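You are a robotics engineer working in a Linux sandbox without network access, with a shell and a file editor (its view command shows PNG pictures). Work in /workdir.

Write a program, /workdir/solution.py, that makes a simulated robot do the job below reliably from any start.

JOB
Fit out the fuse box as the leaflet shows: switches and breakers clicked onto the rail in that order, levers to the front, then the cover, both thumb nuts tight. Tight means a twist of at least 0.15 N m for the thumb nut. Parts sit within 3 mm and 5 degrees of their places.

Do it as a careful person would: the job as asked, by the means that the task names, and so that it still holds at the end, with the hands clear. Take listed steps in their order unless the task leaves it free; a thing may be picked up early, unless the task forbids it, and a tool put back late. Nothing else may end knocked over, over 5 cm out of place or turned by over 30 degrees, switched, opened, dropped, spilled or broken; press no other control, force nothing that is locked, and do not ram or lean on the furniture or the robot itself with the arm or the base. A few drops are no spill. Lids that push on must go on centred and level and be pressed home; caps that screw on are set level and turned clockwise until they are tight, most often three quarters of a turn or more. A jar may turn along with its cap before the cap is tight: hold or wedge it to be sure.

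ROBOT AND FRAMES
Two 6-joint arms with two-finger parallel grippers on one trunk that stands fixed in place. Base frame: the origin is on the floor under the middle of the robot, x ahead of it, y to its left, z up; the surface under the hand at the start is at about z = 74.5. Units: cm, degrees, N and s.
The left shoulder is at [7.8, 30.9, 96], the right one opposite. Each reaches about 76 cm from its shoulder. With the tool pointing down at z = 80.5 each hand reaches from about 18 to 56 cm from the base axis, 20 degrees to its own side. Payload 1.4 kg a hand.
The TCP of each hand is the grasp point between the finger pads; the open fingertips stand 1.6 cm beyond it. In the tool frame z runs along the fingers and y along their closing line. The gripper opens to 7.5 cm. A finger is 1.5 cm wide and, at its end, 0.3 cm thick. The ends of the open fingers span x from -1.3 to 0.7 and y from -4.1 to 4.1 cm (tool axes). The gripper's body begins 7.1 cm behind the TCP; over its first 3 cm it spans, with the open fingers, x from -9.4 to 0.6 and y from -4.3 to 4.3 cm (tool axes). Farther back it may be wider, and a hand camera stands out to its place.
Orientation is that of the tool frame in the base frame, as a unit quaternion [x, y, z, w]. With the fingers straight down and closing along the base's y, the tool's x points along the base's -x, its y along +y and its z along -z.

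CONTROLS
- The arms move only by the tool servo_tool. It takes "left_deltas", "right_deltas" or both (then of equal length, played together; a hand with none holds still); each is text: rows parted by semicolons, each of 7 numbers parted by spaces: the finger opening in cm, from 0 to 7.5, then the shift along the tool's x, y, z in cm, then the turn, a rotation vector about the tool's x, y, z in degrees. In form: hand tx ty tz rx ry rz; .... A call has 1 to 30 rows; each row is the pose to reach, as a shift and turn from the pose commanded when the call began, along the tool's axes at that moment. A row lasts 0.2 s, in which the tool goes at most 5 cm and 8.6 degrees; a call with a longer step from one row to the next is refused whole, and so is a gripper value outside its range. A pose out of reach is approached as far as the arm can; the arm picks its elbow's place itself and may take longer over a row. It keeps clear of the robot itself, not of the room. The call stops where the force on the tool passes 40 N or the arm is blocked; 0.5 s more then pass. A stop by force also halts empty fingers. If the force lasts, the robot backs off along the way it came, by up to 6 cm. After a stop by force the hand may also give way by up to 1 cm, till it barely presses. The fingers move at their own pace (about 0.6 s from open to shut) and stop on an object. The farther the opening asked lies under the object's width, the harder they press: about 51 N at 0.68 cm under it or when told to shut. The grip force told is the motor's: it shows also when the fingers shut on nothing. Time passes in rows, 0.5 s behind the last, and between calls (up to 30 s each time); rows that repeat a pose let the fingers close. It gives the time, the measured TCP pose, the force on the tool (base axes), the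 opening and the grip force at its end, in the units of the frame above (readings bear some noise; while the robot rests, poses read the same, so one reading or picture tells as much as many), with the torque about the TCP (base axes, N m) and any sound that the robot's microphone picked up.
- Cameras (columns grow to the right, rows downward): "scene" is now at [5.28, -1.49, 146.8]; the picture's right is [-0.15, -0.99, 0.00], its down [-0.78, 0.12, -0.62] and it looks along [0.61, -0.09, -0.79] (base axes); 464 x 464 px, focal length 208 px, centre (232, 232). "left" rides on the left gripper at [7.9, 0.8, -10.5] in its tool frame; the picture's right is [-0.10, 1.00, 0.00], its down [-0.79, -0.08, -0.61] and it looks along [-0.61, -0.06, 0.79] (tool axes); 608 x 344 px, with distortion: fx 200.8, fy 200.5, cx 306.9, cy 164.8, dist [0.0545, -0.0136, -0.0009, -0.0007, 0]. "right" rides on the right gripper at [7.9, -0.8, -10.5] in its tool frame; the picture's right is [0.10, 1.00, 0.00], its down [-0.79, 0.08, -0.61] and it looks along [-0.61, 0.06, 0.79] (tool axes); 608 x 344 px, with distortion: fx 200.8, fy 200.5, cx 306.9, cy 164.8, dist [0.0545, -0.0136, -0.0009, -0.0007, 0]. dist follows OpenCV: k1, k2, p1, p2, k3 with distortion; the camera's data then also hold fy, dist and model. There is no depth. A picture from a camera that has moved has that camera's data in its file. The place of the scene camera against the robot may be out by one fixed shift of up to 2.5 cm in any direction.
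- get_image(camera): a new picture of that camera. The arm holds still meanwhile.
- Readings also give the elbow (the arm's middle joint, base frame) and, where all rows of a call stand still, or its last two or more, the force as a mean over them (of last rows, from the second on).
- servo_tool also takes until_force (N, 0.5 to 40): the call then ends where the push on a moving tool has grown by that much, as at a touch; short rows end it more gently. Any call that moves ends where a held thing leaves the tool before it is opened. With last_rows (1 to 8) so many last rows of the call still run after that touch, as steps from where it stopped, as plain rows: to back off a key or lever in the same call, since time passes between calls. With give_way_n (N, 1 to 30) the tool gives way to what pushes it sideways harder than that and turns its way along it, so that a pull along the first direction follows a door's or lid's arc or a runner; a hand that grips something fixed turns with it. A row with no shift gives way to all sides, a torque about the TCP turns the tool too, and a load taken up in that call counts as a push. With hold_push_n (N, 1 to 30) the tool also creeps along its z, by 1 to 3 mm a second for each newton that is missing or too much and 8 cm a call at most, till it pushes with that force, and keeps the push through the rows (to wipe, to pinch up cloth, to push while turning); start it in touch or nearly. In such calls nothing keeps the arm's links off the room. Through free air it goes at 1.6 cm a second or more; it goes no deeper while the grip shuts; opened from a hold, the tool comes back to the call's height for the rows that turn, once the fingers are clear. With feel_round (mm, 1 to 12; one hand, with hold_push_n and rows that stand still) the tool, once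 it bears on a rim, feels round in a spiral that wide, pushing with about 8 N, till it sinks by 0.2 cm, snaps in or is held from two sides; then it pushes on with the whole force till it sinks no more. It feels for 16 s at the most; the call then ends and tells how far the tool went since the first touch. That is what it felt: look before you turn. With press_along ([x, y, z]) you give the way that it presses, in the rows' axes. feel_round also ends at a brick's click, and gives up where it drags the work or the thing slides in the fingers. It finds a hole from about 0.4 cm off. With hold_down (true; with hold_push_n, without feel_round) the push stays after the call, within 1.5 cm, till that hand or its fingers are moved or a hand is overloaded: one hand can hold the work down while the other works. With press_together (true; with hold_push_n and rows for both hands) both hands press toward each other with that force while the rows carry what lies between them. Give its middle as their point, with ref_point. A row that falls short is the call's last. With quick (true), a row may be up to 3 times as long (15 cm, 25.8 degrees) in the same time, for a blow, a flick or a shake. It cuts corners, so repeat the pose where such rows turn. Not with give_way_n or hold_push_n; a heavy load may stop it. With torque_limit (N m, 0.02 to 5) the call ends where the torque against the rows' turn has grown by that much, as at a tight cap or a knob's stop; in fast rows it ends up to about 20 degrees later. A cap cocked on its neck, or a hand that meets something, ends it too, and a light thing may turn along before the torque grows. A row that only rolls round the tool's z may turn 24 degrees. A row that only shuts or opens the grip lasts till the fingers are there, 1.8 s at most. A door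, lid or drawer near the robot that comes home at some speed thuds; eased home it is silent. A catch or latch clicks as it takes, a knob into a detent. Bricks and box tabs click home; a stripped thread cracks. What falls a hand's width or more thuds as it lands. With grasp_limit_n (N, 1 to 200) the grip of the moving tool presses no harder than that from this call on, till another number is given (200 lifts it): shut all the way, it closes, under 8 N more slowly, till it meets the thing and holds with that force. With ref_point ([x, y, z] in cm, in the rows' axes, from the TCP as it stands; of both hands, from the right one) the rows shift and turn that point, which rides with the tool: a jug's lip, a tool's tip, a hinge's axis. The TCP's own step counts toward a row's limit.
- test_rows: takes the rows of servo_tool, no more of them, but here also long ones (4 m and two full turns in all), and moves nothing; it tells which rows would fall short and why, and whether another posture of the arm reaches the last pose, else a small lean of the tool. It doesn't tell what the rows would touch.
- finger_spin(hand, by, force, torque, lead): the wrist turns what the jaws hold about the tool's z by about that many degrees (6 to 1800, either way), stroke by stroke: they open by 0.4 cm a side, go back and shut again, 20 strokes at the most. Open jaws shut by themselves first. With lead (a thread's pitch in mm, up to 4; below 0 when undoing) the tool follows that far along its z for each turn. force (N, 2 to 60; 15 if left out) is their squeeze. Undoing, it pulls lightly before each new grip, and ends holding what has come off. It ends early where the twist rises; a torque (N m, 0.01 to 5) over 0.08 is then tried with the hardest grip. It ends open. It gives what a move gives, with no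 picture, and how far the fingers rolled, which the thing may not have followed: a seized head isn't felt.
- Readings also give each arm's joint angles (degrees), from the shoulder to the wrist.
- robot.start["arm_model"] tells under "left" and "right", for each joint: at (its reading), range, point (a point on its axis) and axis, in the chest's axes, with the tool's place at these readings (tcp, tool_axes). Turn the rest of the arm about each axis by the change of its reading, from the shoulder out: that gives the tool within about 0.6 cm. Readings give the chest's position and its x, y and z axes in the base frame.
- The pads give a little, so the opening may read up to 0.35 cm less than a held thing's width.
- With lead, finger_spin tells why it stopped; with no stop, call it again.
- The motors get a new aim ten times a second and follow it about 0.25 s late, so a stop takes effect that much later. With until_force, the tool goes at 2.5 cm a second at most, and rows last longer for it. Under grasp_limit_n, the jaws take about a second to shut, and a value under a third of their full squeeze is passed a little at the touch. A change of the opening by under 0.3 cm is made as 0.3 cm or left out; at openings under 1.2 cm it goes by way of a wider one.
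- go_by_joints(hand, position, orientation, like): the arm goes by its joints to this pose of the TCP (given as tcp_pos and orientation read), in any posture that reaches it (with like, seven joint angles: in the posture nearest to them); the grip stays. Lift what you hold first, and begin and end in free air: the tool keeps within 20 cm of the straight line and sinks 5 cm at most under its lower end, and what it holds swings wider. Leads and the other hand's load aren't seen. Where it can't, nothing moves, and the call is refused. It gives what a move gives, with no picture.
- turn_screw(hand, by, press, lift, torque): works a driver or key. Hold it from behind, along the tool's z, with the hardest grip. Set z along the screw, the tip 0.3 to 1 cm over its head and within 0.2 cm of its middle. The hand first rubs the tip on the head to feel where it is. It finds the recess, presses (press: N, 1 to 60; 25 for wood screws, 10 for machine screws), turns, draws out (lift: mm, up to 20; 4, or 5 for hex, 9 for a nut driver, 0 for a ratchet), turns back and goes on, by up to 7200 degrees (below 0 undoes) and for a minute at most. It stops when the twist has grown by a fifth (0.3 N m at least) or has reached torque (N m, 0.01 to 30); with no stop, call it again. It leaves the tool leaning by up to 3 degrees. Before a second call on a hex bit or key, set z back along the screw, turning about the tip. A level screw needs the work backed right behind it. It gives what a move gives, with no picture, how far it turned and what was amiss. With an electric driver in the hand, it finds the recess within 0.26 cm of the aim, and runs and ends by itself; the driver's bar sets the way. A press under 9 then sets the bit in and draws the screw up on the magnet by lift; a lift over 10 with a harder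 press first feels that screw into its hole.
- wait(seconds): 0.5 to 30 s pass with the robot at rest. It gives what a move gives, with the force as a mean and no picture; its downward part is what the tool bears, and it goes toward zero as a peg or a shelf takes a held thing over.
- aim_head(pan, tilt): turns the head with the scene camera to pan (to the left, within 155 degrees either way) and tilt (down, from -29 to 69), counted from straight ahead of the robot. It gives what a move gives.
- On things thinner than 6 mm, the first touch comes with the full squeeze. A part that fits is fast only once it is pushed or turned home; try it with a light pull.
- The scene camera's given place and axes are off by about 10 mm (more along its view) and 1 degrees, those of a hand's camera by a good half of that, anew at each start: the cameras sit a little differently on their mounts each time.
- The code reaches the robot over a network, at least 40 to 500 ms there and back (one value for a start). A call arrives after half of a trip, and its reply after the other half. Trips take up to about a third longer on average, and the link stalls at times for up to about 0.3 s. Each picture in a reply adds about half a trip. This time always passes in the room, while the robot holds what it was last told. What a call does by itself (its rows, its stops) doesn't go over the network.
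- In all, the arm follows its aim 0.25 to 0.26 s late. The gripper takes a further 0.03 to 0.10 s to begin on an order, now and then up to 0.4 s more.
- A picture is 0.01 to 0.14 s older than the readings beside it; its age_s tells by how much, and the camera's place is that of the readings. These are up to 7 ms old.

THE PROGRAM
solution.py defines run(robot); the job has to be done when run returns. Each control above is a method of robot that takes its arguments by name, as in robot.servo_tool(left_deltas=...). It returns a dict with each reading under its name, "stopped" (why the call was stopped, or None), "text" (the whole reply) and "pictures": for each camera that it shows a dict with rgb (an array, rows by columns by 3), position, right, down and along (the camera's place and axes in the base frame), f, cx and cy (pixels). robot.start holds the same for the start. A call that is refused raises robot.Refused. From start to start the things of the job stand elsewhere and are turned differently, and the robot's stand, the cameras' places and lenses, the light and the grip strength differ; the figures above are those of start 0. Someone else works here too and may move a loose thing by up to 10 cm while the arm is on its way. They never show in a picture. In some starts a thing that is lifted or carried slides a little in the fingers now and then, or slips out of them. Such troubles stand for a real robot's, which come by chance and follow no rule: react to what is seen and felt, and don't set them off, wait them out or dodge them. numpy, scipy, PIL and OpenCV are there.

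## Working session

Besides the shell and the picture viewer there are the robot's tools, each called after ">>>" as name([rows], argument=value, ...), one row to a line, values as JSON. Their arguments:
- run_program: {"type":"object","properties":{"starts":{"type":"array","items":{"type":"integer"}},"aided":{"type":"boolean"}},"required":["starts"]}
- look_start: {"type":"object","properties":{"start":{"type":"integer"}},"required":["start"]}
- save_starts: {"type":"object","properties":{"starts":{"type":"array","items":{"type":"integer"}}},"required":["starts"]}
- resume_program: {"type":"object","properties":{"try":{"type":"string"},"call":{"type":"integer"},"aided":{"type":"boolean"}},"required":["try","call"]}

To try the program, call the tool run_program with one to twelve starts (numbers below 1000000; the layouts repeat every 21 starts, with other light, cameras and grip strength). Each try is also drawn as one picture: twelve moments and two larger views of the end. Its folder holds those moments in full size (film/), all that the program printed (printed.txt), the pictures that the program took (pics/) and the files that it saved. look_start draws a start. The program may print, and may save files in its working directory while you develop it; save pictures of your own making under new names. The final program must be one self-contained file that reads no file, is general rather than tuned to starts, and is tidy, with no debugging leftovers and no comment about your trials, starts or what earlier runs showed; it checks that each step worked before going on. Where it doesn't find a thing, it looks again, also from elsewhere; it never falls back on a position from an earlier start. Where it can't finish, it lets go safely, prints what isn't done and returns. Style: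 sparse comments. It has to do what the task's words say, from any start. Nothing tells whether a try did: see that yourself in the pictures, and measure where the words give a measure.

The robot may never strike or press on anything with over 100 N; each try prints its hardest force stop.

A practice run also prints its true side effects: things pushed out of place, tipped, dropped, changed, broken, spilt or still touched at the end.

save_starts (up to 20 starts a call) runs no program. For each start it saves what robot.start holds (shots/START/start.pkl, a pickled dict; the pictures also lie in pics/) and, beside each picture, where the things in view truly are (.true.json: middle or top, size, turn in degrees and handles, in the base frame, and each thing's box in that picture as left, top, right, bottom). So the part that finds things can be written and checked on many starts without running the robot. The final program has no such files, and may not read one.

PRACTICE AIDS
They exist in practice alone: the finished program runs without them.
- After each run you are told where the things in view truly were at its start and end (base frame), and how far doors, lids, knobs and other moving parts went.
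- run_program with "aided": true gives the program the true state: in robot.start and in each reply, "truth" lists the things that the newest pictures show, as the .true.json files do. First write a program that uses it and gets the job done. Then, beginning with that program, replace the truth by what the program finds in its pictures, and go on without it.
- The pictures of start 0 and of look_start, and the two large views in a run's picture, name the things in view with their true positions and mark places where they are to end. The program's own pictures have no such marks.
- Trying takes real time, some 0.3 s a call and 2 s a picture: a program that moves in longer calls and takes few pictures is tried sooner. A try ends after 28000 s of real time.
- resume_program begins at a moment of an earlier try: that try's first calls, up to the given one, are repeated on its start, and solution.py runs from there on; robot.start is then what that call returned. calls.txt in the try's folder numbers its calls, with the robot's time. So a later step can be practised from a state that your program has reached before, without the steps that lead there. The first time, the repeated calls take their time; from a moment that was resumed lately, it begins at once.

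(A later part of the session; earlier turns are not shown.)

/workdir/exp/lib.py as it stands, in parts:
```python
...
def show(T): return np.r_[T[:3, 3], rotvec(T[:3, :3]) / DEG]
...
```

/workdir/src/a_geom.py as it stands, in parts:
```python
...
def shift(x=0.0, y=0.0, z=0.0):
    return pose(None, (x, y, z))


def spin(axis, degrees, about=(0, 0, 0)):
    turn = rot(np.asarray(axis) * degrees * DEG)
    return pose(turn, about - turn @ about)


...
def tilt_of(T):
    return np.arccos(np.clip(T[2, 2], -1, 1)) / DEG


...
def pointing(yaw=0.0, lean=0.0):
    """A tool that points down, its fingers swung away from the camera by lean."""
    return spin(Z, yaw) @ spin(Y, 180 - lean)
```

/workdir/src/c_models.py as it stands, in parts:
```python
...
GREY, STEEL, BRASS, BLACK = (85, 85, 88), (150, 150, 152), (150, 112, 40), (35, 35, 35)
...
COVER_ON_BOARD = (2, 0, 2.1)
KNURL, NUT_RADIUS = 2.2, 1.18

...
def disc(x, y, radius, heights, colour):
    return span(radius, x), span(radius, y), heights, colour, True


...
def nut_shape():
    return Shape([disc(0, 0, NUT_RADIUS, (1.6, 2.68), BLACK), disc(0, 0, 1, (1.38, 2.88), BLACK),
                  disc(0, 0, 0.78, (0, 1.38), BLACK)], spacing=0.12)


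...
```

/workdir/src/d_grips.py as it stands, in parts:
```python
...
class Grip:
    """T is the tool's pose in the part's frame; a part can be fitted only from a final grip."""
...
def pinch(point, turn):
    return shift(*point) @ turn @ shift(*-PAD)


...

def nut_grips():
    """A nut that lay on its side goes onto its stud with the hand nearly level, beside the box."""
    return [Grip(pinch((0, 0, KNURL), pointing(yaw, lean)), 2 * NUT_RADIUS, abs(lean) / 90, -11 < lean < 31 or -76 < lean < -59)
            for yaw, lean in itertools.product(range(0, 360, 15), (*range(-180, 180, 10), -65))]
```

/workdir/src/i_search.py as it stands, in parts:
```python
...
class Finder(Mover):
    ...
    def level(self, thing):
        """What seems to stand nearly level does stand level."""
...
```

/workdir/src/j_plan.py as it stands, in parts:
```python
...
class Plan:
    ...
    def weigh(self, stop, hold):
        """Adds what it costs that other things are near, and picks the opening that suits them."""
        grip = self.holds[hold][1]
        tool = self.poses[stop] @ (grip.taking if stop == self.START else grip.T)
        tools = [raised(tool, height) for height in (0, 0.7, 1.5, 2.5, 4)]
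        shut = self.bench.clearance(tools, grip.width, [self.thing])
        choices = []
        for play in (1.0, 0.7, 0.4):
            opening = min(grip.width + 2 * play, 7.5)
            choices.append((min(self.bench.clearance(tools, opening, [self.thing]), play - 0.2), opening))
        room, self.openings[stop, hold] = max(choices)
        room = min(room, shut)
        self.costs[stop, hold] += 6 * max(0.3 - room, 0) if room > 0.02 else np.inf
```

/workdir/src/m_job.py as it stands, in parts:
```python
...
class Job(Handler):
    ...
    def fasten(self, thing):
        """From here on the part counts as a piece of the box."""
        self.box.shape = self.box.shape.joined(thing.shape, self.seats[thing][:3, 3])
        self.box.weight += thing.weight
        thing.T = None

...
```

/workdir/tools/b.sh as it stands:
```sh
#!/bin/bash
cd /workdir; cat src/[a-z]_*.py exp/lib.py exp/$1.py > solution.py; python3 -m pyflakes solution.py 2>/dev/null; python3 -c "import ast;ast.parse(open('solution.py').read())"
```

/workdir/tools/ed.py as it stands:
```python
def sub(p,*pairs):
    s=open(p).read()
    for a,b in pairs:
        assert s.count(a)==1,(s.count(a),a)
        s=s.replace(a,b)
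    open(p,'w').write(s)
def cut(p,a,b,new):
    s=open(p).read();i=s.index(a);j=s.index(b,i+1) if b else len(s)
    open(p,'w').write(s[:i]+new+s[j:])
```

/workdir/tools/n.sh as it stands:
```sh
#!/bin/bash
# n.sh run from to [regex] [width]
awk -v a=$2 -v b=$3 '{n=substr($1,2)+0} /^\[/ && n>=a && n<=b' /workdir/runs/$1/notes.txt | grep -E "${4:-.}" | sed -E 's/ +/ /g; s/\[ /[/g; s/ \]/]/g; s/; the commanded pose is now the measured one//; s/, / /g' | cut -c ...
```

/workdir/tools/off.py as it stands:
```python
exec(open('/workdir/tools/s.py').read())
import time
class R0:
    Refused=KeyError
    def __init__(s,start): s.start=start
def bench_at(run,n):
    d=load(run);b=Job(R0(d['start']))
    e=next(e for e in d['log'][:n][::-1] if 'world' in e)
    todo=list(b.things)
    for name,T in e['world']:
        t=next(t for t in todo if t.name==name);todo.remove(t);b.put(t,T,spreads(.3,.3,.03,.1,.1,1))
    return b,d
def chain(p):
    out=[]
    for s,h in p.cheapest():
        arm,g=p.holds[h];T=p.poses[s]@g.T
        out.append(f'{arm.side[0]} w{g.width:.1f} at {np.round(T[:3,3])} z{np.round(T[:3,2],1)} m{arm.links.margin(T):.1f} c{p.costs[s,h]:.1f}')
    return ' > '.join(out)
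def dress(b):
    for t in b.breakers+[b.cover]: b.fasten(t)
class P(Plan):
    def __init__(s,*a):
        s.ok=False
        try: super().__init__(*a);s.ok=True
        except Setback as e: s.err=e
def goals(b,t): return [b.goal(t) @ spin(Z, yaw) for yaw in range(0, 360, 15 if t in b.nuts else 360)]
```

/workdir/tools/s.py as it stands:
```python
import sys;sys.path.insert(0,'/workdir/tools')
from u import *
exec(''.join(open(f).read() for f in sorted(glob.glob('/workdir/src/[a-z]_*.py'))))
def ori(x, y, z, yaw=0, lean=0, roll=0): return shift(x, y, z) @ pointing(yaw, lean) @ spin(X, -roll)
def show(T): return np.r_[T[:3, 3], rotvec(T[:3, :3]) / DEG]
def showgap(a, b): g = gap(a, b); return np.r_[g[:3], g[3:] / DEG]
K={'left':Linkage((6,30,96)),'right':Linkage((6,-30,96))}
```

```bash
cd /workdir && for s in 8 3 4; do echo == $s; tools/n.sh 014_start$s 0 200 'PLAN thumb|SETBACK|NOFIT (thumb|fuse)' 260 | sed -E 's/box \[[^]]*\] -?[0-9]+//g; s/w2.4 at //g' | cut -c1-190 | head -20; done
```

```text
== 8
[77] PLAN thumb nut r [27. -39. 77.] z[-0.1 -0.6 -0.8] m8.3 c2.0 > r [28. 24. 77.] z[0.1 0.8 -0.6] m5.4 c1.1 > l [28. 24. 77.] z[0. -0. -1.] m8.2 c0.1 > l [39. 10. 85.] z[-0. -0. -1.] m4.7 c
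[88] PLAN thumb nut r [28. 24. 77.] z[0.1 0.8 -0.6] m5.5 c0.8 > l [28. 24. 77.] z[0. -0. -1.] m8.2 c0.1 > l [39. 10. 85.] z[-0. -0. -1.] m4.7 c0.0 32 1.7s
[99] PLAN thumb nut l [28. 25. 78.] z[-0. 0. -1.] m8.4 c0.1 > l [39. 10. 85.] z[-0. -0. -1.] m4.7 c0.0 8 1.6s
[112] PLAN thumb nut l [39. 10. 85.] z[0. 0. -1.] m4.7 c0.0 1 1.5s
[131] SETBACK the thumb nut can't be gripped where it is
[139] SETBACK the thumb nut can't be gripped where it is
[144] SETBACK the thumb nut can't be gripped where it is
[152] SETBACK the thumb nut can't be gripped where it is
== 3
[61] NOFIT fuse box q0.31/32/x4 q0.25/112/x5 at [38.84 -1.71 74.5 -0.05 0.03 0.38] chg [0. 0. 0. 0. 0. 0.] 0.1s
[61] SETBACK the fuse box is not where it should be
[95] PLAN thumb nut r [44. -31. 78.] z[-0.2 0. -1.] m4.0 c0.1 > r [39. 10. 85.] z[-0.1 0.2 -1.] m2.5 c0.4 2 1.6s
[106] PLAN thumb nut r [39. 10. 85.] z[-0.1 0.1 -1.] m2.5 c0.3 1 1.6s
[128] PLAN thumb nut r [43. -42. 77.] z[-0.1 0. -1.] m4.0 c1.6 > r [34. -36. 76.] z[-0. 0.1 -1.] m2.6 c1.5 > r [34. -36. 76.] z[0.1 -0.4 -0.9] m8.0 c2.4 > r [38. -14. 85.] z[-0.2 0.8 -0.5] m
[140] PLAN thumb nut r [34. -36. 77.] z[-0. 0.1 -1.] m2.9 c0.3 > r [34. -35. 76.] z[0.1 -0.4 -0.9] m8.0 c2.4 > r [38. -14. 85.] z[-0.2 0.8 -0.5] m5.7 c1.7 39 2.0s
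[150] PLAN thumb nut r [33. -35. 77.] z[0.1 -0.4 -0.9] m8.0 c1.6 > r [38. -14. 85.] z[-0.2 0.8 -0.5] m5.7 c1.7 9 1.7s
[161] PLAN thumb nut r [38. -14. 85.] z[-0.2 0.9 -0.5] m5.4 c1.1 2 1.6s
== 4
[59] NOFIT fuse box q0.44/42/x0 q0.48/39/x0 at [38.29 -4.25 74.51 -0.05 0.02 1.86] chg [0. 0. 0. 0. 0. 0.] 0.1s
[59] SETBACK the fuse box is not where it should be
[85] PLAN thumb nut r [38. -41. 78.] z[-0. -0. -1.] m6.5 c0.0 > r [38. 8. 85.] z[-0. -0. -1.] m2.3 c0.2 2 1.6s
[95] PLAN thumb nut r [38. 8. 85.] z[0. -0. -1.] m2.3 c0.2 1 1.6s
[112] PLAN thumb nut r [38. -48. 77.] z[-0.2 -0.2 -0.9] m2.2 c2.2 > r [38. -16. 84.] z[-0. 0.9 -0.3] m2.8 c2.4 16 1.7s
[116] NOFIT thumb nut q0.06/97/x0 q0.12/93/x9 at [36.3 -49.7 76.63 -35.59 84.43 35.85] chg [0. 0. 0. 0. 0. 0.] 0.2s
[116] SETBACK the thumb nut is not where it should be
[122] PLAN thumb nut r [45. -46. 77.] z[-0. 0.2 -1.] m3.7 c1.1 > r [28. -45. 76.] z[-0. -0.1 -1.] m3.9 c1.4 > r [28. -45. 76.] z[-0.1 -0.4 -0.9] m6.8 c2.4 > r [38. -16. 84.] z[-0.2 0.8 -0.5]
[133] PLAN thumb nut r [28. -34. 77.] z[0. 0.1 -1.] m4.5 c0.3 > r [27. -35. 76.] z[0.2 0.4 -0.9] m4.4 c2.4 > r [38. -16. 84.] z[-0.2 0.8 -0.5] m6.1 c1.7 62 2.3s
[143] PLAN thumb nut r [27. -35. 76.] z[0.2 0.3 -0.9] m4.6 c2.7 > r [38. -16. 84.] z[-0. 0.9 -0.4] m3.9 c1.9 10 1.7s
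[154] PLAN thumb nut r [38. -16. 84.] z[-0. 0.9 -0.4] m3.5 c1.3 4 1.6s
```

```bash
cd /workdir && tools/n.sh 014_start3 50 90 'fit|NOFIT|REL' 200 | sed -E 's/chg.*//' | head -40; for s in 1 8 2 18; do n=$(grep -n 'STEP fit_cover' runs/013_start$s/notes.txt | cut -d[ -f2 | cut -d] -f1); tools/n.sh 013_start$s $((n+10)) $((n+45)) 'fit fuse|NOFIT fuse' 60 | sed -E 's/ at .*//; s/fuse box//' | tr '\n' ' '; echo; done; python3 tools/o.py 014_start3 1.5 1 61:0,0,608,344
```

```text
[51] fit cover board q0.83/26/x0 at [52.52 -36.74 74.46 -0.05 -0.05 -1.06] 
[51] fit cover q0.90/209/x0 at [54.5 -36.63 76.48 -0.25 0.24 -0.81] 
[51] REL cover [15.43 -35.02 -5.11 -0.21 0.21 -1.19] TRUE [17.4 -34.01 3.] yaw 1.0 tilt 0 box [38.4 -1.9] -2
[57] fit cover q0.97/191/x0 at [54.14 -36.67 77.81 -0.33 -2.57 -1.02] 
[57] fit cover board q0.97/30/x0 at [52.53 -36.73 74.46 -0.06 -0.05 -1.04] 
[57] REL cover [15.05 -35.07 -3.8 -0.21 -2.64 -1.38] TRUE [16.9 -34.03 4.3] yaw 1.0 tilt 3 box [38.4 -1.9] -2
[61] fit cover q0.93/164/x0 at [38.84 -1.6 86.1 -0.01 0.13 0.13] 
[61] NOFIT fuse box q0.31/32/x4 q0.25/112/x5 at [38.84 -1.71 74.5 -0.05 0.03 0.38] 
[61] REL cover [-0.02 0.1 4.53 0.04 0.09 -0.25] TRUE [0.28 0.51 12.3] yaw 2.0 tilt 0 box [38.4 -1.9] -2
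[63] fit cover q0.92/162/x0 at [38.68 -1.53 89.9 2.32 -2.28 0.39] 
[66] fit fuse box q0.82/465/x1 at [38.83 -1.76 74.5 -0.06 0.04 0.45] 
[69] fit cover q0.93/172/x33 at [38.7 -1.64 85.29 -0.24 -0.68 0.] 
[69] fit fuse box q0.79/79/x4 at [38.42 -1.9 74.51 -0.06 0.06 -1.4] 
[69] REL cover [0.29 0.34 3.63 -0.16 -0.83 1.85] TRUE [0.19 0.41 11.5] yaw 2.0 tilt 1 box [38.4 -1.9] -2
[74] fit cover q0.91/170/x0 at [38.61 -1.77 84.7 0.19 -0.2 -1.26] 
[74] fit fuse box q0.79/85/x1 at [38.47 -1.88 74.52 -0.05 0.06 -1.55] 
[74] REL cover [0.09 0.1 3.05 0.22 -0.33 0.35] TRUE [0.09 0.2 11.] yaw 0.0 tilt 1 box [38.4 -1.9] -2
[79] fit cover q0.91/176/x0 at [38.57 -1.86 83.64 -0.05 0.08 -1.56] 
[79] fit fuse box q0.91/86/x2 at [38.46 -1.93 74.53 -0.05 0.04 -1.58] 
[79] REL cover [0.11 0.09 1.97 -0.03 0.09 0.07] TRUE [0.09 0.2 10.] yaw 0.0 tilt 0 box [38.4 -1.9] -2
[83] fit cover q0.92/176/x0 at [38.45 -1.87 83.52 -0.15 0.29 -1.5] 
[83] fit fuse box q0.87/89/x2 at [38.47 -1.84 74.53 -0.04 0.04 -1.58] 
[83] REL cover [-0.02 -0.07 1.87 -0.19 0.21 0.08] TRUE [-0. 0. 9.8] yaw 0.0 tilt 1 box [38.4 -1.9] -2
[85] fit cover q0.91/177/x0 at [38.63 -1.77 81.81 0.11 -0.02 -1.66] 
[85] fit fuse box q0.91/76/x0 at [38.48 -1.85 74.53 -0.03 0.05 -1.56] 
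[85] REL cover [0.13 0.08 0.21 0.04 -0.11 -0.15] TRUE [0.2 0.11 8.2] yaw 0.0 tilt 0 box [38.4 -1.9] -2
[87] fit cover q0.91/177/x0 at [38.57 -1.76 81.73 0.19 0.19 -1.71] 
[87] fit fuse box q0.90/77/x0 at [38.43 -1.84 74.53 -0.03 0.05 -1.57] 
[87] REL cover [0.14 0.08 0.14 0.17 0.09 -0.16] TRUE [0.2 0.11 8.1] yaw 0.0 tilt 0 box [38.4 -1.9] -2
[311] fit  q0.84/297/x3 [315] fit  q0.80/293/x1 [319] fit  q0.75/282/x0 q0.76/282/x0 [321] fit  q0.76/282/x0 q0.76/282/x0 [323] fit  q0.81/246/x1 [325] fit  q0.85/257/x1 [329] fit  q0.84/282/x1 
[288] fit  q0.79/313/x2 [293] fit  q0.75/273/x2 q0.75/272/x2 [298] fit  q0.75/255/x0 q0.75/254/x0 [300] fit  q0.74/260/x0 q0.74/261/x0 [302] fit  q0.77/243/x3 q0.78/243/x2 [304] fit  q0.81/252/x1 [308] fit  q0.80/265/x1 
[331] fit  q0.77/282/x2 q0.77/282/x1 [336] fit  q0.71/277/x2 q0.73/275/x1 [338] fit  q0.69/242/x0 q0.70/242/x1 [342] fit  q0.73/261/x1 q0.72/260/x0 [344] fit  q0.83/257/x0 [348] fit  q0.82/289/x0 
[345] fit  q0.83/252/x5 [350] fit  q0.79/278/x0 [354] fit  q0.72/268/x0 q0.72/269/x0 [356] fit  q0.72/272/x0 q0.72/271/x0 [358] fit  q0.79/232/x1 [360] fit  q0.80/238/x1 [363] fit  q0.84/258/x0 [367] fit  q0.81/278/x1 
```

View /workdir/v/a.png

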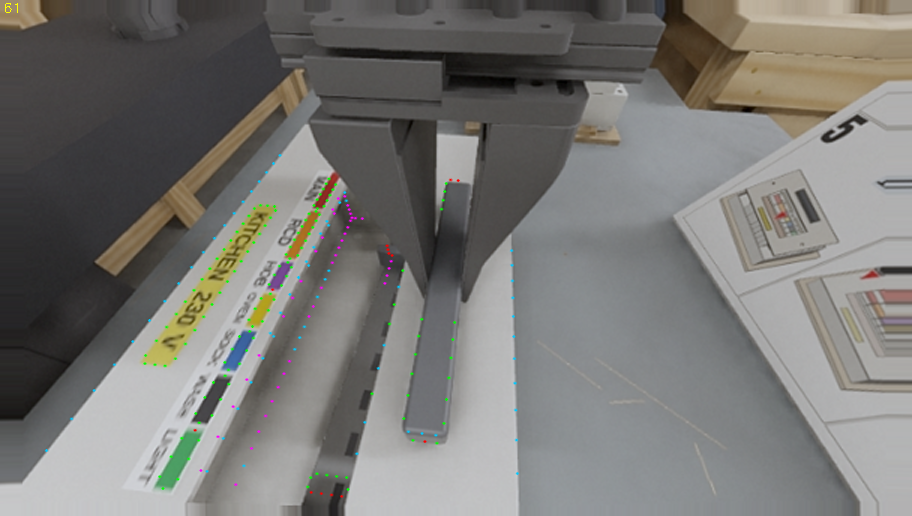

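```bash
cd /workdir && cat > /tmp/p.py <<'E'
exec(open('tools/ed.py').read())
cut('src/d_grips.py','def nut_grips():',None,'''def nut_grips():
    """By the knurl, by the shank or end to end. A nut that lay goes onto its stud with the hand nearly level."""
    grips = []
    for yaw in range(0, 360, 15):
        for lean in (*range(-180, 180, 10), -65):
            final = -11 < lean < 31 or -76 < lean < -59
            grips.append(Grip(pinch((0, 0, KNURL), pointing(yaw, lean)), 2 * NUT_RADIUS, abs(lean) / 90, final))
        for k in (1, -1):
            grips += [Grip(pinch((0, 0, 0.55), pointing(yaw, 90 * k)) @ shift(z=-0.4), 2 * SHANK_RADIUS, 3),
                      Grip(pinch((0, 0, NUT_TOP / 2), spin(Z, yaw) @ spin(X, 90 * k)) @ shift(z=-0.55), NUT_TOP, 3)]
    return grips
''')
sub('src/c_models.py',('KNURL, NUT_RADIUS = 2.2, 1.18','KNURL, NUT_TOP, NUT_RADIUS, SHANK_RADIUS = 2.2, 2.88, 1.18, 0.78'),
('(1.38, 2.88), BLACK','(1.38, NUT_TOP), BLACK'),('disc(0, 0, 0.78, (0, 1.38)','disc(0, 0, SHANK_RADIUS, (0, 1.38)'))
E
python3 /tmp/p.py
cat > /tmp/t.py <<'E'
exec(open('tools/off.py').read())
for n in (131,139,144):
  b,d=bench_at('014_start8',n);b.fasten(b.cover)
  nut=min([n for n in b.nuts if n.T is not None],key=lambda n:n.T[2,3]);print(show(nut.T),tilt_of(nut.T))
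  t0=time.time();p=P(b,nut,goals(b,nut));print(chain(p) if p.ok else p.err,len(p.openings),'%.1f'%(time.time()-t0))
E
python3 /tmp/t.py | sed -E 's/ +/ /g; s/\[ /[/g; s/ \]/]/g'; tools/b.sh e7
```

```text
[37.19 -30.46 76.12 125.14 23.44 -106.7] 99.0698927121927
the thumb nut can't be gripped where it is 77 2.3
[37.35 -30.49 76.13 129.7 28.28 -104.91] 102.72190139466811
r w2.9 at [36. -31. 77.] z[0.2 0.1 -1.] m9.0 c3.2 > r w2.9 at [31. -23. 77.] z[-0.1 -0.1 -1.] m8.6 c3.2 > r w2.4 at [30. -24. 76.] z[0.3 0.3 -0.9] m3.7 c2.2 > r w2.4 at [39. -14. 84.] z[-0.2 0.8 -0.5] m5.8 c1.7 120 2.5
[37.27 -30.46 76.12 128.56 26. -101.93] 103.22104070735466
r w2.9 at [36. -31. 77.] z[0.2 0.1 -1.] m8.5 c3.2 > r w2.9 at [31. -23. 77.] z[-0.1 -0.1 -1.] m8.6 c3.2 > r w2.4 at [30. -24. 76.] z[0.3 0.3 -0.9] m3.7 c2.2 > r w2.4 at [39. -14. 84.] z[-0.2 0.8 -0.5] m5.8 c1.7 119 2.5
```

```bash
cd /workdir && cat > /tmp/p.py <<'E'
exec(open('tools/ed.py').read())
sub('src/j_plan.py',
('''        self.costs[stop, hold] += 6 * max(0.3 - room, 0) if room > 0.02 else np.inf
''','''        if room > 0.02:
            self.costs[stop, hold] += 6 * max(0.3 - room, 0)
        else:
            self.costs[stop, hold] += 15 - 30 * room if stop == self.START and room > -0.4 else np.inf
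'''),
('''"""Adds what it costs that other things are near, and picks the opening that suits them."""''','''"""Picks the opening, and adds what it costs that things are near or, as a last resort, get brushed."""'''))
E
python3 /tmp/p.py; python3 /tmp/t.py | sed -E 's/ +/ /g; s/\[ /[/g; s/ \]/]/g' | cut -c1-150; tools/b.sh e7
```

```text
[37.19 -30.46 76.12 125.14 23.44 -106.7] 99.0698927121927
the thumb nut can't be gripped where it is 77 2.3
[37.35 -30.49 76.13 129.7 28.28 -104.91] 102.72190139466811
r w2.9 at [36. -31. 77.] z[0.2 0.1 -1.] m9.0 c3.2 > r w2.9 at [31. -23. 77.] z[-0.1 -0.1 -1.] m8.6 c3.2 > r w2.4 at [30. -24. 76.] z[0.3 0.3 -0.9] m3.
[37.27 -30.46 76.12 128.56 26. -101.93] 103.22104070735466
r w2.9 at [36. -31. 77.] z[0.2 0.1 -1.] m8.5 c3.2 > r w2.9 at [31. -23. 77.] z[-0.1 -0.1 -1.] m8.6 c3.2 > r w2.4 at [30. -24. 76.] z[0.3 0.3 -0.9] m3.
```

>>> run_program(starts=[8,1,2,18,11,14,5,6], aided=true)

```text
start 8: the simulator could not run this start; take another

start 1: the simulator could not run this start; take another

start 2: the program ran to its end; ended at 1469 s after 517 calls; force stops 0; side effects: none; picture: runs/015_start2/film.png
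truly, at the start (base frame, cm): fuse box cover middle [53.5, -46.5, 77.5], turned -90.0 degrees; red main switch middle [59.0, 26.5, 79.3], turned -94.0 degrees; orange safety switch middle [60.0, 41.4, 79.3], turned -94.0 degrees; purple breaker middle [47.8, 31.7, 79.3], turned -94.0 degrees; yellow breaker middle [48.5, 43.2, 79.3], turned -94.0 degrees; blue breaker middle [59.5, 33.9, 79.3], turned -94.0 degrees; black breaker middle [47.4, 26.2, 79.3], turned -94.0 degrees; green breaker middle [48.1, 37.5, 79.3], turned -94.0 degrees; thumb nut middle [43.0, -41.5, 76.8], turned -90.0 degrees; thumb nut middle [43.6, -48.2, 76.6], turned 0.0 degrees; fuse box middle [54.0, -12.5, 78.8], turned -90.0 degrees; breaker board middle [53.7, 34.3, 75.3], turned -94.0 degrees; cover board middle [51.5, -46.5, 75.5], turned -90.0 degrees
truly, at the end (base frame, cm): fuse box cover middle [53.5, -11.2, 82.6], turned -92.0 degrees; red main switch middle [53.7, -5.0, 80.2], turned -92.0 degrees; orange safety switch middle [53.6, -8.6, 80.2], turned -92.0 degrees; purple breaker middle [53.5, -11.3, 80.2], turned -92.0 degrees; yellow breaker middle [53.4, -13.1, 80.2], turned -92.0 degrees; blue breaker middle [53.3, -14.9, 80.2], turned -92.0 degrees; black breaker middle [53.3, -16.7, 80.2], turned -92.0 degrees; green breaker middle [53.2, -18.5, 80.2], turned -92.0 degrees; thumb nut middle [43.0, -41.5, 76.8], turned -90.0 degrees; thumb nut middle [53.0, -23.1, 83.4], turned -83.0 degrees; cover board middle [51.5, -46.5, 75.5], turned -90.0 degrees; breaker board middle [53.7, 34.3, 75.3], turned -94.0 degrees
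truly, parts that move: vice handle turns from 0 (shut) to 4900 (open) degrees: 0 at the start, 0 to 0 on the way, 0 at the end; vice jaw slides from -2 (shut) to 55 (open) mm: -2 at the start, -2 to -2 on the way, -2 at the end
thumb nut, try 1: row 1 steps farther than a row can; nothing moved
thumb nut, try 2: the thumb nut can't be gripped where it is
thumb nut, try 3: the thumb nut can't be gripped where it is
thumb nut, try 4: the thumb nut can't be gripped where it is
thumb nut, try 5: row 1 steps farther than a row can; nothing moved
thumb nut, try 6: the thumb nut has moved
Not done: tighten the first nut; tighten the second nut
515 calls cpu 369

start 18: the simulator could not run this start; take another

start 11: the program ran to its end; ended at 961 s after 487 calls; force stops 0; side effects: none; picture: runs/015_start11/film.png
truly, at the start (base frame, cm): fuse box cover middle [55.2, -46.4, 77.5], turned -94.0 degrees; red main switch middle [58.0, 27.7, 79.3], turned -84.0 degrees; orange safety switch middle [56.4, 42.6, 79.3], turned -84.0 degrees; purple breaker middle [46.0, 31.0, 79.3], turned -84.0 degrees; yellow breaker middle [44.8, 42.4, 79.3], turned -84.0 degrees; blue breaker middle [57.2, 35.2, 79.3], turned -84.0 degrees; black breaker middle [46.6, 25.5, 79.3], turned -84.0 degrees; green breaker middle [45.4, 36.7, 79.3], turned -84.0 degrees; thumb nut middle [45.0, -40.7, 76.8], turned -94.0 degrees; thumb nut middle [43.6, -47.6, 76.6], turned -70.0 degrees; cover board middle [53.2, -46.2, 75.5], turned -94.0 degrees; breaker board middle [51.4, 34.6, 75.3], turned -84.0 degrees
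truly, at the end (base frame, cm): fuse box cover middle [53.8, -10.6, 82.6], turned -92.0 degrees; red main switch middle [54.0, -4.4, 80.2], turned -92.0 degrees; orange safety switch middle [53.9, -8.0, 80.2], turned -92.0 degrees; purple breaker middle [53.8, -10.7, 80.2], turned -92.0 degrees; yellow breaker middle [53.8, -12.5, 80.2], turned -92.0 degrees; blue breaker middle [53.7, -14.3, 80.2], turned -92.0 degrees; black breaker middle [53.7, -16.1, 80.2], turned -92.0 degrees; green breaker middle [53.6, -17.9, 80.2], turned -92.0 degrees; thumb nut middle [54.2, 1.1, 83.9], turned 69.0 degrees; thumb nut middle [26.4, -54.1, 75.7], turned -154.0 degrees; breaker board middle [51.4, 34.6, 75.3], turned -84.0 degrees; cover board middle [53.2, -46.2, 75.5], turned -94.0 degrees
truly, parts that move: vice handle turns from 0 (shut) to 4900 (open) degrees: 0 at the start, 0 to 0 on the way, 0 at the end; vice jaw slides from -2 (shut) to 55 (open) mm: -2 at the start, -2 to -2 on the way, -2 at the end
red part, try 1: the red part is not where it should be
green part, try 1: stopped in row 5 (left hand): the held thing left the tool; the commanded pose is now the measured one
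green part, try 2: the green part left the fingers
thumb nut, try 1: a pose is out of reach
thumb nut, try 2: a pose is out of reach
thumb nut, try 3: a pose is out of reach
thumb nut, try 4: a pose is out of reach
thumb nut, try 5: a pose is out of reach
thumb nut, try 6: a pose is out of reach
Not done: tighten the first nut; tighten the second nut
487 calls cpu 302

start 14: the program ran to its end; ended at 1340 s after 543 calls; force stops 0; side effects: none; picture: runs/015_start14/film.png
truly, at the start (base frame, cm): fuse box cover middle [53.5, -40.5, 77.5], turned -90.0 degrees; red main switch middle [59.3, 31.0, 79.3], turned -90.0 degrees; orange safety switch middle [59.3, 46.0, 79.3], turned -90.0 degrees; purple breaker middle [47.7, 35.5, 79.3], turned -90.0 degrees; yellow breaker middle [47.7, 47.0, 79.3], turned -90.0 degrees; blue breaker middle [59.3, 38.5, 79.3], turned -90.0 degrees; black breaker middle [47.7, 30.0, 79.3], turned -90.0 degrees; green breaker middle [47.7, 41.3, 79.3], turned -90.0 degrees; thumb nut middle [43.0, -35.5, 76.8], turned -90.0 degrees; thumb nut middle [42.9, -42.5, 76.6], turned -180.0 degrees; cover board middle [51.5, -40.5, 75.5], turned -90.0 degrees; breaker board middle [53.5, 38.5, 75.3], turned -90.0 degrees
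truly, at the end (base frame, cm): fuse box cover middle [54.8, -5.6, 82.6], turned -91.0 degrees; red main switch middle [54.8, 0.6, 80.2], turned -91.0 degrees; orange safety switch middle [54.8, -3.0, 80.2], turned -91.0 degrees; purple breaker middle [54.7, -5.7, 80.2], turned -91.0 degrees; yellow breaker middle [54.6, -7.5, 80.2], turned -91.0 degrees; blue breaker middle [54.6, -9.3, 80.2], turned -91.0 degrees; black breaker middle [54.5, -11.1, 80.2], turned -91.0 degrees; green breaker middle [54.5, -12.9, 80.2], turned -91.0 degrees; thumb nut middle [55.0, 6.1, 83.4], turned -147.0 degrees; thumb nut middle [54.4, -17.5, 83.4], turned -105.0 degrees; cover board middle [51.5, -40.5, 75.5], turned -90.0 degrees; breaker board middle [53.5, 38.5, 75.3], turned -90.0 degrees
truly, parts that move: vice handle turns from 0 (shut) to 4900 (open) degrees: 0 at the start, 0 to 0 on the way, 0 at the end; vice jaw slides from -2 (shut) to 55 (open) mm: -2 at the start, -2 to -2 on the way, -2 at the end
The fuse box is fitted out.
543 calls cpu 264

start 5: the simulator could not run this start; take another

start 6: the simulator could not run this start; take another
```

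```bash
cd /workdir; ls runs/ | tail -9; ls runs/015_start8 2>/dev/null; du -sh runs/015*/log.pkl; df -h /workdir | tail -1; free -m; tools/n.sh 015_start2 325 600 'PLAN|SETBACK|STEP|RANK|finge' 200 | sed -E 's/w2.4 at //g; s/thumb nut//' | head -50
```

```text
014_start8
015_start1
015_start11
015_start14
015_start18
015_start2
015_start5
015_start6
015_start8
pics
printed.txt
solution.py
77M	runs/015_start11/log.pkl
80M	runs/015_start14/log.pkl
81M	runs/015_start2/log.pkl
/dev/vda        252G  3.2G   78G   4% /
               total        used        free      shared  buff/cache   available
Mem:            3984         320        3390          13         496        3664
Swap:              0           0           0
[331] PLAN cover r w1.2 at [43. -3. 84.] z[0. -0. -1.] m3.1 c0.1 1 0.1s
[358] RANK  53 [43.4 -48. 76.6] t85 y179 [2.6]; [42.9 -41.6 76.6] t1 y-120 [2.4]; [42.9 -41.6 77.4] t173 y134 [1.]; cpu 223
[358] RANK  53 [43.4 -48. 76.6] t85 y179 [2.6]; [42.9 -41.6 76.6] t1 y-120 [2.4]; [42.9 -41.6 77.4] t173 y134 [1.]; cpu 225
[360] RANK  64 [43.4 -48. 76.7] t85 y-179 [2.6 2.6]; [42.9 -41.5 76.7] t0 y-120 [2.4 2.6]; [43.2 -48. 77.] t158 y-11 [0.5 2.6]; cpu 228
[360] RANK  46 [42.9 -41.5 76.7] t0 y-120 [2.4 2.6]; [42.4 -41.8 77.4] t100 y38 [-0.2 1.6]; [42.8 -41.5 77.3] t172 y155 [1. 0.1]; cpu 231
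[360] STEP fit_nut 
[360] PLAN  r [42. -48. 77.] z[0.4 0. -0.9] m7.3 c1.0 > r [39. -16. 85.] z[-0.2 0.8 -0.5] m6.0 c1.7 5 1.4s
[372] PLAN  r [39. -16. 84.] z[-0.2 0.8 -0.5] m6.0 c1.1 2 1.4s
[397] finge r t=830.0 [38.91 -15.73 83.57] F [0.08 0.36 -0.33] g 3.6 0.0 {'hand': 'right' 'by': 720 'torque': 0.22 'lead': 1.0} fingers rolled: 720.0 | strokes: 5
[403] finge r t=887.3 [39.01 -15.78 83.56] F [0.25 0.01 -0.44] g 3.64 0.1 {'hand': 'right' 'by': 720 'torque': 0.22 'lead': 1.0} fingers rolled: 720.0 | strokes: 5
[408] finge r t=979.0 [38.74 -15.83 83.73] F [0.34 0.56 -0.35] g 7.49 0.1 {'hand': 'right' 'by': 720 'torque': 0.22 'lead': 1.0} fingers rolled: 720.0 | strokes: 5
[413] finge r t=1031.8 [38.75 -15.69 83.97] F [-0.07 0.15 0.1] g 5.6 0.1 {'hand': 'right' 'by': 720 'torque': 0.22 'lead': 1.0} the twist at the wrist rose to the torque asked for fingers rolled: 277.
[420] finge r t=1106.4 [39.04 -15.74 84.29] F [0.55 0.3 -0.12] g 7.49 0.0 {'hand': 'right' 'by': 720 'torque': 0.22 'lead': 1.0} fingers rolled: 451.0 | strokes: 5
[426] RANK  32 [38.4 -15.1 83.6] t3 y-122 [1.3]; [38.4 -15.2 83.6] t6 y-64 [1.2]; [37.8 -15.1 84.2] t96 y2 [1.]; cpu 248
[428] RANK  22 [38.1 -15.5 84.] t99 y43 [-0.2 1.2]; [37.8 -15.1 84.2] t96 y2 [0.9 -0.1]; [38. -15.2 83.9] t98 y22 [0.2 0.3]; cpu 253
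[430] RANK  21 [37.9 -15.3 84.] t96 y10 [0.9 -0.1 0.5]; [38.5 -15.2 83.5] t2 y-90 [-0.8 -0.8 2.8]; [38.1 -15.5 84.] t99 y43 [-0.1 1.3 -0.1]; cpu 258
[432] RANK  29 [38.5 -15.3 84.2] t174 y124 [0. 0.5 -0.2 1.5]; [37.9 -15.3 84.] t96 y10 [0.6 0.2 1. -0.3]; [38.2 -15. 83.8] t105 y-47 [-0. -0. 0.2 1.2]; cpu 263
[432] SETBACK the  can't be gripped where it is
[435] RANK  32 [38.4 -15.1 83.6] t1 y-127 [1.9]; [38.1 -15.1 84.8] t54 y-21 [0.8]; [38. -15.1 83.9] t102 y6 [0.6]; cpu 271
[437] RANK  25 [38.4 -15.1 83.6] t1 y-127 [2.6 -0.8]; [38.1 -15.5 84.] t97 y45 [-0.4 1.3]; [38. -15.1 83.9] t102 y6 [0.7 -0.1]; cpu 276
[439] RANK  26 [38. -15.2 84.] t102 y21 [0.7 -0.1 0.9]; [38.4 -15.1 83.6] t1 y-127 [2.6 -0.8 -0.8]; [38.5 -14.6 83.9] t59 y-102 [0.5 0.1 0.5]; cpu 282
[441] RANK  32 [37.8 -15.3 84.5] t104 y22 [0.5 0.2 1.4 0.1]; [38.5 -15.2 84.2] t175 y-65 [0.1 0.4 -0.2 1.5]; [38.6 -14.5 84.] t58 y-101 [0.5 0.1 0.6 0.2]; cpu 287
[443] RANK  25 [38.4 -15.1 84.3] t175 y132 [0.5 0.3 1.5 1.7]; [37.7 -15.5 84.7] t105 y24 [0.3 1.8 0.2 0.3]; [38.6 -14.6 83.7] t57 y-101 [0.3 0.6 0.3 1.2]; cpu 294
[443] SETBACK the  can't be gripped where it is
[446] RANK  29 [38.4 -15.1 83.5] t2 y-122 [1.9]; [37.9 -15. 84.] t95 y-12 [0.7]; [38.6 -15.2 84.3] t52 y-103 [0.6]; cpu 302
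[448] RANK  21 [38. -15.3 84.] t100 y25 [-0.3 1.1]; [38.6 -15.2 84.3] t52 y-103 [0.9 -0.2]; [38.5 -15. 83.8] t174 y-4 [0.1 0.5]; cpu 307
[450] RANK  11 [38. -15.3 84.] t102 y17 [-0.4 1.1 1.5]; [38.7 -15.5 84.] t51 y-103 [0.9 -0.2 0.5]; [37.7 -15.1 84.2] t93 y-10 [0.8 -0.2 0.1]; cpu 312
[452] RANK  28 [37.8 -15.4 84.4] t106 y18 [0. 1. 1.8 0.1]; [38.9 -15.3 83.9] t49 y-104 [1. 0.3 0.5 0.9]; [38.5 -15.2 84.3] t175 y-87 [0.1 0.4 -0.1 1.4]; cpu 317
[454] RANK  24 [38.4 -15.1 84.3] t175 y95 [0.5 -0.2 1.6 1.8]; [37.7 -15.5 84.7] t107 y18 [0.9 1.9 0.2 0.4]; [38.9 -15.3 83.8] t48 y-104 [0.3 0.6 1. 0.2]; cpu 322
[454] SETBACK the  can't be gripped where it is
[457] RANK  32 [37.8 -15. 84.1] t96 y-18 [0.9]; [38.2 -15.2 84.7] t54 y-23 [0.7]; [38.2 -15.2 83.8] t11 y-62 [0.6]; cpu 330
[459] RANK  47 [38.2 -15.2 83.8] t11 y-62 [2.3 -0.8]; [38.3 -15.1 84.4] t33 y-56 [0.1 1.1]; [37.7 -15.2 84.5] t17 y23 [0.6 0.5]; cpu 337
[461] RANK  29 [38.4 -15.1 83.5] t2 y-62 [2.3 -0.8 2.4]; [37.9 -15.3 84.2] t105 y21 [0.1 0.8 1.8]; [38.2 -15.1 84.] t33 y-57 [0.3 1.3 0.8]; cpu 342
[466] finge r t=1349.6 [38.66 -15.69 83.99] F [0.44 0.19 -0.29] g 7.49 0.0 {'hand': 'right' 'by': 720 'torque': 0.22 'lead': 1.0} fingers rolled: 441.0 | strokes: 5
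[471] RANK  35 [38.3 -15.1 83.6] t2 y-24 [2.]; [38. -15. 84.8] t55 y67 [1.2]; [37.8 -15. 84.] t97 y-5 [0.9]; cpu 351
[473] RANK  22 [38.3 -15.1 83.6] t2 y-24 [2.6 -0.8]; [38.7 -15.3 83.9] t37 y67 [1. 0.1]; [38. -15.5 84.] t99 y42 [-0.3 1.3]; cpu 356
[475] RANK  23 [37.9 -15.3 84.1] t104 y20 [-0.1 1. 1.8]; [38.7 -15.3 83.7] t38 y68 [0.8 0.2 0.4]; [38.3 -15.1 83.6] t2 y-24 [2.6 -0.8 -0.8]; cpu 361
[475] PLAN  r [39. -15. 85.] z[-0.2 -0.1 -1.] m2.6 c1.3 > r [46. -26. 76.] z[-0. -0.1 -1.] m3.8 c1.5 > r [46. -26. 76.] z[0.1 0.4 -0.9] m6.5 c2.4 > r [39. -16.
[477] SETBACK the  has moved
[479] STEP return_box fuse box
```

```bash
cd /workdir && tools/n.sh 015_start11 270 600 'PLAN|SETBACK|STEP|RANK|finge' 200 | sed -E 's/w2.4 at //g; s/thumb nut//' | head -64
```

```text
[277] STEP fit_breaker green part
[277] PLAN green part l w4.5 at [46. 37. 82.] z[0. -0.3 -0.9] m5.3 c0.8 > l w4.5 at [39. -11. 83.] z[0. -0.3 -0.9] m2.3 c0.7 4 0.5s
[286] PLAN green part l w4.5 at [39. -11. 83.] z[0. -0.3 -0.9] m2.4 c0.2 1 0.4s
[287] SETBACK stopped in row 5 (left hand): the held thing left the tool
[289] SETBACK the green part left the fingers
[292] RANK green part 0 cpu 220
[294] RANK green part 3 [23.6 29.1 75.3] t91 y85 [-0. 0.7]; [23.5 28. 76.3] t86 y170 [-0. 0.2]; cpu 222
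[296] RANK green part 2 [23.6 29.1 75.3] t91 y85 [-0. 0.7 -0.]; cpu 224
[298] RANK green part 3 [23.6 29.3 75.4] t90 y84 [-0. 0.7 -0. 1.3]; cpu 225
[298] PLAN green part l w4.5 at [26. 29. 77.] z[-0.4 0. -0.9] m7.6 c2.5 > l w4.5 at [34. 21. 81.] z[0.3 -0.9 -0.4] m4.1 c3.2 > l w4.5 at [34. 20. 81.] z[0.1 -0.3 -0.9] m8.9 c0.7 > l w4.5 at [39. -11. 
[309] PLAN green part l w4.5 at [34. 21. 81.] z[0.3 -0.8 -0.4] m4.0 c1.2 > l w4.5 at [34. 20. 81.] z[0.1 -0.3 -0.9] m8.9 c0.7 > l w4.5 at [39. -11. 83.] z[0. -0.3 -0.9] m2.3 c0.7 12 0.6s
[320] PLAN green part l w4.5 at [34. 20. 81.] z[0.1 -0.3 -0.9] m8.8 c0.7 > l w4.5 at [39. -11. 83.] z[0. -0.3 -0.9] m2.3 c0.7 4 0.5s
[334] PLAN green part l w4.5 at [39. -11. 83.] z[0. -0.3 -0.9] m2.2 c0.2 1 0.4s
[354] STEP fit_cover cover
[354] PLAN cover r w1.2 at [60. -46. 79.] z[0. -0. -1.] m-1.7 c2.1 > r w1.2 at [43. -4. 84.] z[-0. -0. -1.] m2.9 c1.8 2 0.1s
[367] PLAN cover r w1.2 at [43. -4. 84.] z[0. -0. -1.] m3.1 c0.1 1 0.1s
[390] RANK  54 [43.6 -47.8 76.7] t85 y110 [2.7]; [45.3 -40.9 76.7] t0 y60 [2.5]; [43.4 -47.6 77.1] t159 y-178 [2.4]; cpu 238
[390] RANK  54 [43.6 -47.8 76.7] t85 y110 [2.7]; [45.3 -40.9 76.7] t0 y60 [2.5]; [43.4 -47.6 77.1] t159 y-178 [2.4]; cpu 240
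[392] RANK  53 [45.3 -40.8 76.9] t1 y60 [2.5 2.6]; [43.7 -47.8 76.5] t87 y110 [2.6 1.8]; [43.1 -46.9 77.1] t159 y-176 [2.5 0.1]; cpu 243
[392] RANK  25 [43.7 -47.8 76.5] t87 y110 [2.6 1.8]; [43.1 -46.9 77.1] t159 y-176 [2.5 0.1]; [43.1 -46.6 76.9] t94 y-69 [1.2 0.4]; cpu 245
[392] STEP fit_nut 
[392] PLAN  r [45. -41. 78.] z[0. -0. -1.] m4.6 c0.0 > r [38. 8. 85.] z[-0. -0. -1.] m2.5 c0.3 2 1.3s
[404] PLAN  r [38. 8. 85.] z[-0. -0. -1.] m2.2 c0.3 1 1.4s
[424] SETBACK a pose is out of reach
[427] RANK  14 [38.3 8. 83.9] t1 y114 [2.6]; [38. 8.3 84.4] t95 y-46 [0.9]; [38.8 7.3 82.9] t93 y-48 [0.4]; cpu 256
[429] RANK  30 [38.3 7.9 83.8] t1 y114 [2.7 2.6]; [38. 8.3 84.4] t95 y-46 [1.3 -0.2]; [38.1 7.9 84.] t99 y-4 [-0.3 1.]; cpu 261
[429] SETBACK a pose is out of reach
[432] RANK  15 [38.2 7.9 83.9] t1 y-4 [2.7]; [38.8 7.2 82.9] t94 y-47 [0.5]; [35.2 3.5 83.6] t80 y1 [0.3]; cpu 266
[434] RANK  30 [38.3 7.9 83.8] t0 y-4 [2.7 2.6]; [38. 7.9 84.2] t96 y3 [-0.3 1.2]; [38.8 7.2 82.9] t94 y-47 [0.5 -0.1]; cpu 271
[434] SETBACK a pose is out of reach
[437] RANK  14 [38.3 7.9 83.9] t1 y114 [2.6]; [38.2 8. 84.] t91 y-39 [0.4]; [38.1 8. 84.1] t94 y-39 [0.1]; cpu 276
[439] RANK  31 [38.3 7.9 83.8] t1 y114 [2.6 2.6]; [37.9 7.8 84.2] t98 y5 [-0.3 1.3]; [38.2 8. 84.] t91 y-39 [0.8 -0.1]; cpu 281
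[439] SETBACK a pose is out of reach
[442] RANK  14 [38.3 8. 83.9] t1 y-156 [2.7]; [38.8 7.3 82.9] t94 y-48 [0.4]; cpu 285
[444] RANK  28 [38.3 7.9 83.8] t1 y-156 [2.7 2.6]; [38. 7.9 84.1] t98 y3 [-0.3 1.2]; [38.8 7.3 82.9] t94 y-48 [0.5 -0.1]; cpu 289
[444] SETBACK a pose is out of reach
[447] RANK  13 [38.3 7.9 83.9] t1 y-37 [2.6]; [38.9 7.3 82.9] t92 y-41 [0.]; cpu 294
[449] RANK  30 [38.4 7.9 83.8] t1 y-37 [2.6 2.6]; [38.1 7.9 84.] t99 y5 [-0.4 0.8]; [38.9 7.3 82.9] t92 y-41 [0.5 -0.2]; cpu 299
[449] SETBACK a pose is out of reach
[451] STEP return_box fuse box
```

```bash
cd /workdir && for s in 8 1 18 5 6; do echo "== $s $(ls runs/015_start$s/pics | wc -l) $(ls -t --full-time runs/015_start$s/pics | sed -n 2p | cut -c30-)"; tail -5 runs/015_start$s/printed.txt; done; dmesg 2>/dev/null | tail -8 | cut -c1-220; tools/n.sh 015_start2 413 424 . 200;  tools/n.sh 015_start11 419 425 . 200; tools/n.sh 015_start11 286 291 . 200; python3 tools/o.py 015_start2 3 3 426:230,50,370,170r 428:230,50,370,170r 430:230,50,370,170r
```

```text
== 8 30 77 1970-01-01 00:00:00.000000000 +0000 000_left.json
== 1 30 76 1970-01-01 00:00:00.000000000 +0000 000_left.json
== 18 32 74 1970-01-01 00:00:00.000000000 +0000 000_left.json
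== 5 34 75 1970-01-01 00:00:00.000000000 +0000 000_left.json
== 6 30 76 1970-01-01 00:00:00.000000000 +0000 000_left.json
[413] finge r t=1031.8 [38.75 -15.69 83.97] F [-0.07 0.15 0.1] g 5.6 0.1 {'hand': 'right' 'by': 720 'torque': 0.22 'lead': 1.0} the twist at the wrist rose to the torque asked for fingers rolled: 277.
[414] servo r t=1035.1 [38.78 -15.76 87.18] F [0.3 -0.7 -0.8] g 4.48 0.0 
[415] pic right
[415] fit fuse box q0.84/408/x1 at [38.28 -3.42 74.6 -0.17 0.17 0.84] chg [0.06 -0.07 -0.07 0.11 -0.11 0.05] 0.4s
[415] fit thumb nut q0.96/91/x1 at [38.46 -15.23 82.09 -0.53 0.45 106.11] chg [0.02 -0.01 0.06 0.06 -0.03 -0.01] 0.1s
[415] REL thumb nut [-0.03 0.01 0.08 -0.18 0.47 0.28] TRUE [3.84 -38.07 2.3] yaw -1.0 tilt 0 box [38.5 -3.5] 1 TRUE [-0.01 -11.8 8.9] yaw 12.0 tilt 0 box [38.5 -3.5] 1
[416] servo r t=1038.1 [38.86 -15.7 84.45] F [0.0 -0.1 0.8] g 4.48 0.0 
[417] servo r t=1039.6 [38.82 -15.76 84.47] F [-0.6 -0.1 -0.4] g 4.48 0.0 
[418] servo r t=1040.9 [38.8 -15.8 84.53] F [-0.1 -0.1 -0.4] g 4.48 0.0 
[419] servo r t=1042.2 [38.8 -15.78 84.65] F [0.0 -0.7 -0.6] g 4.48 0.0 
[420] finge r t=1106.4 [39.04 -15.74 84.29] F [0.55 0.3 -0.12] g 7.49 0.0 {'hand': 'right' 'by': 720 'torque': 0.22 'lead': 1.0} fingers rolled: 451.0 | strokes: 5
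[421] servo r t=1108.9 [39.05 -16.02 87.62] F [0.4 -0.3 -0.8] g 4.51 0.1 right hand out of reach approached as far as the arm can: row 8 (row 8: joint 6 at its end (1 is at the shoulder); short by 0.1
[422] servo r t=1110.8 [38.94 -15.99 87.75] F [-0.58 -0.33 -0.27] g 5.92 0.0 
[423] servo r t=1117.6 [39.02 -16.02 91.93] F [1.2 -0.2 0.3] g 5.92 0.1 
[424] servo r t=1119.1 [38.94 -16.03 92.3] F [-2.2 -0.7 -1.2] g 5.92 0.1 
[419] pic right
[419] fit thumb nut q0.91/43/x0 at [38.32 7.92 82.35 -0.27 -0.71 -133.88] chg [0.02 -0.01 0.01 0.16 0.57 -0.] 0.1s
[419] fit fuse box q0.78/415/x1 at [38.54 -3.81 74.6 -0.16 0.25 1.09] chg [-0.07 0.02 0.04 0.07 -0.14 0.01] 0.3s
[419] REL thumb nut [0.08 0.05 0.42 0.64 -0.16 0.04] TRUE [0.01 11.8 9.4] yaw 162.0 tilt 0 box [38.4 -4.] 1 TRUE [-12.87 -49.88 1.2] yaw -65.0 tilt 90 box [38.4 -4.] 1
[420] servo r t=786.5 [37.97 8.97 85.33] F [-0.6 -0.4 0.2] g 2.27 58.9 
[421] servo r t=788.0 [38.01 8.97 85.29] F [-0.52 -0.33 -0.04] g 3.67 0.1 
[422] servo r t=789.9 [38.02 9.02 89.4] F [0.6 0.2 -0.4] g 3.67 0.0 
[423] pic right
[423] fit fuse box q0.80/468/x7 at [38.56 -3.8 74.61 -0.16 0.26 1.14] chg [0.02 -0.03 -0.16 -0.07 -0.02 -0.08] 0.4s
[423] fit thumb nut q0.96/91/x0 at [38.33 7.95 82.34 0.24 -0.82 -133.86] chg [-0.03 -0.03 0.02 0.34 0.18 -0.01] 0.1s
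[423] REL thumb nut [0.07 0.01 0.39 0.74 0.22 0.] TRUE [0.01 11.8 9.4] yaw 161.0 tilt 0 box [38.4 -4.] 1 TRUE [-12.87 -49.88 1.2] yaw -65.0 tilt 90 box [38.4 -4.] 1
[424] servo r t=796.0 [24.81 -43.81 96.62] F [0.6 0.7 -0.2] g 7.45 0.1 
[424] SETBACK a pose is out of reach
[425] servo l t=797.5 [25.2 42.3 96.43] F [0.59 0.4 0.45] g 7.49 0.0 
[286] pic left
[286] fit green part q0.68/86/x0 q0.69/86/x0 q0.69/86/x0 at [45.15 37.01 77.64 0.37 0.78 6.28] chg [0.01 -0.01 -0.01 0.04 0.34 0.02] 0.3s
[286] fit breaker board q0.84/79/x0 at [51.47 34.95 74.43 0.08 0.12 6.22] chg [0.07 -0.04 0.01 0.05 0.07 -0.09] 0.1s
[286] REL green part [7.63 47.88 1.19 0.51 0.51 4.82] TRUE [7.51 40.58 6.9] yaw 5.0 tilt 0 box [38.4 -4.] 1
[286] PLAN green part l w4.5 at [39. -11. 83.] z[0. -0.3 -0.9] m2.4 c0.2 1 0.4s
[287] servo l t=560.7 [45.23 36.06 94.43] F [-1.1 -0.4 -0.3] g 0.5 0.1 stopped in row 5 (left hand): the held thing left the tool 
[287] SETBACK stopped in row 5 (left hand): the held thing left the tool
[288] pic left
[288] NOFIT green part q0.05/77/x0 q0.22/66/x5 q0.20/59/x3 at [45.07 36.98 87.81 0.47 0.67 6.13] chg [0. 0. 0. 0. 0. 0.] 0.2s
[289] servo l t=563.9 [34.12 19.58 91.99] F [1.5 -0.1 0.5] g 0.0 43.1 
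[289] SETBACK the green part left the fingers
[290] servo l t=565.4 [34.18 19.61 91.99] F [0.11 0.13 0.21] g 1.4 0.1 
[291] servo l t=567.7 [31.38 20.4 92.25] F [-0.5 -0.1 0.0] g 7.45 0.1 
```

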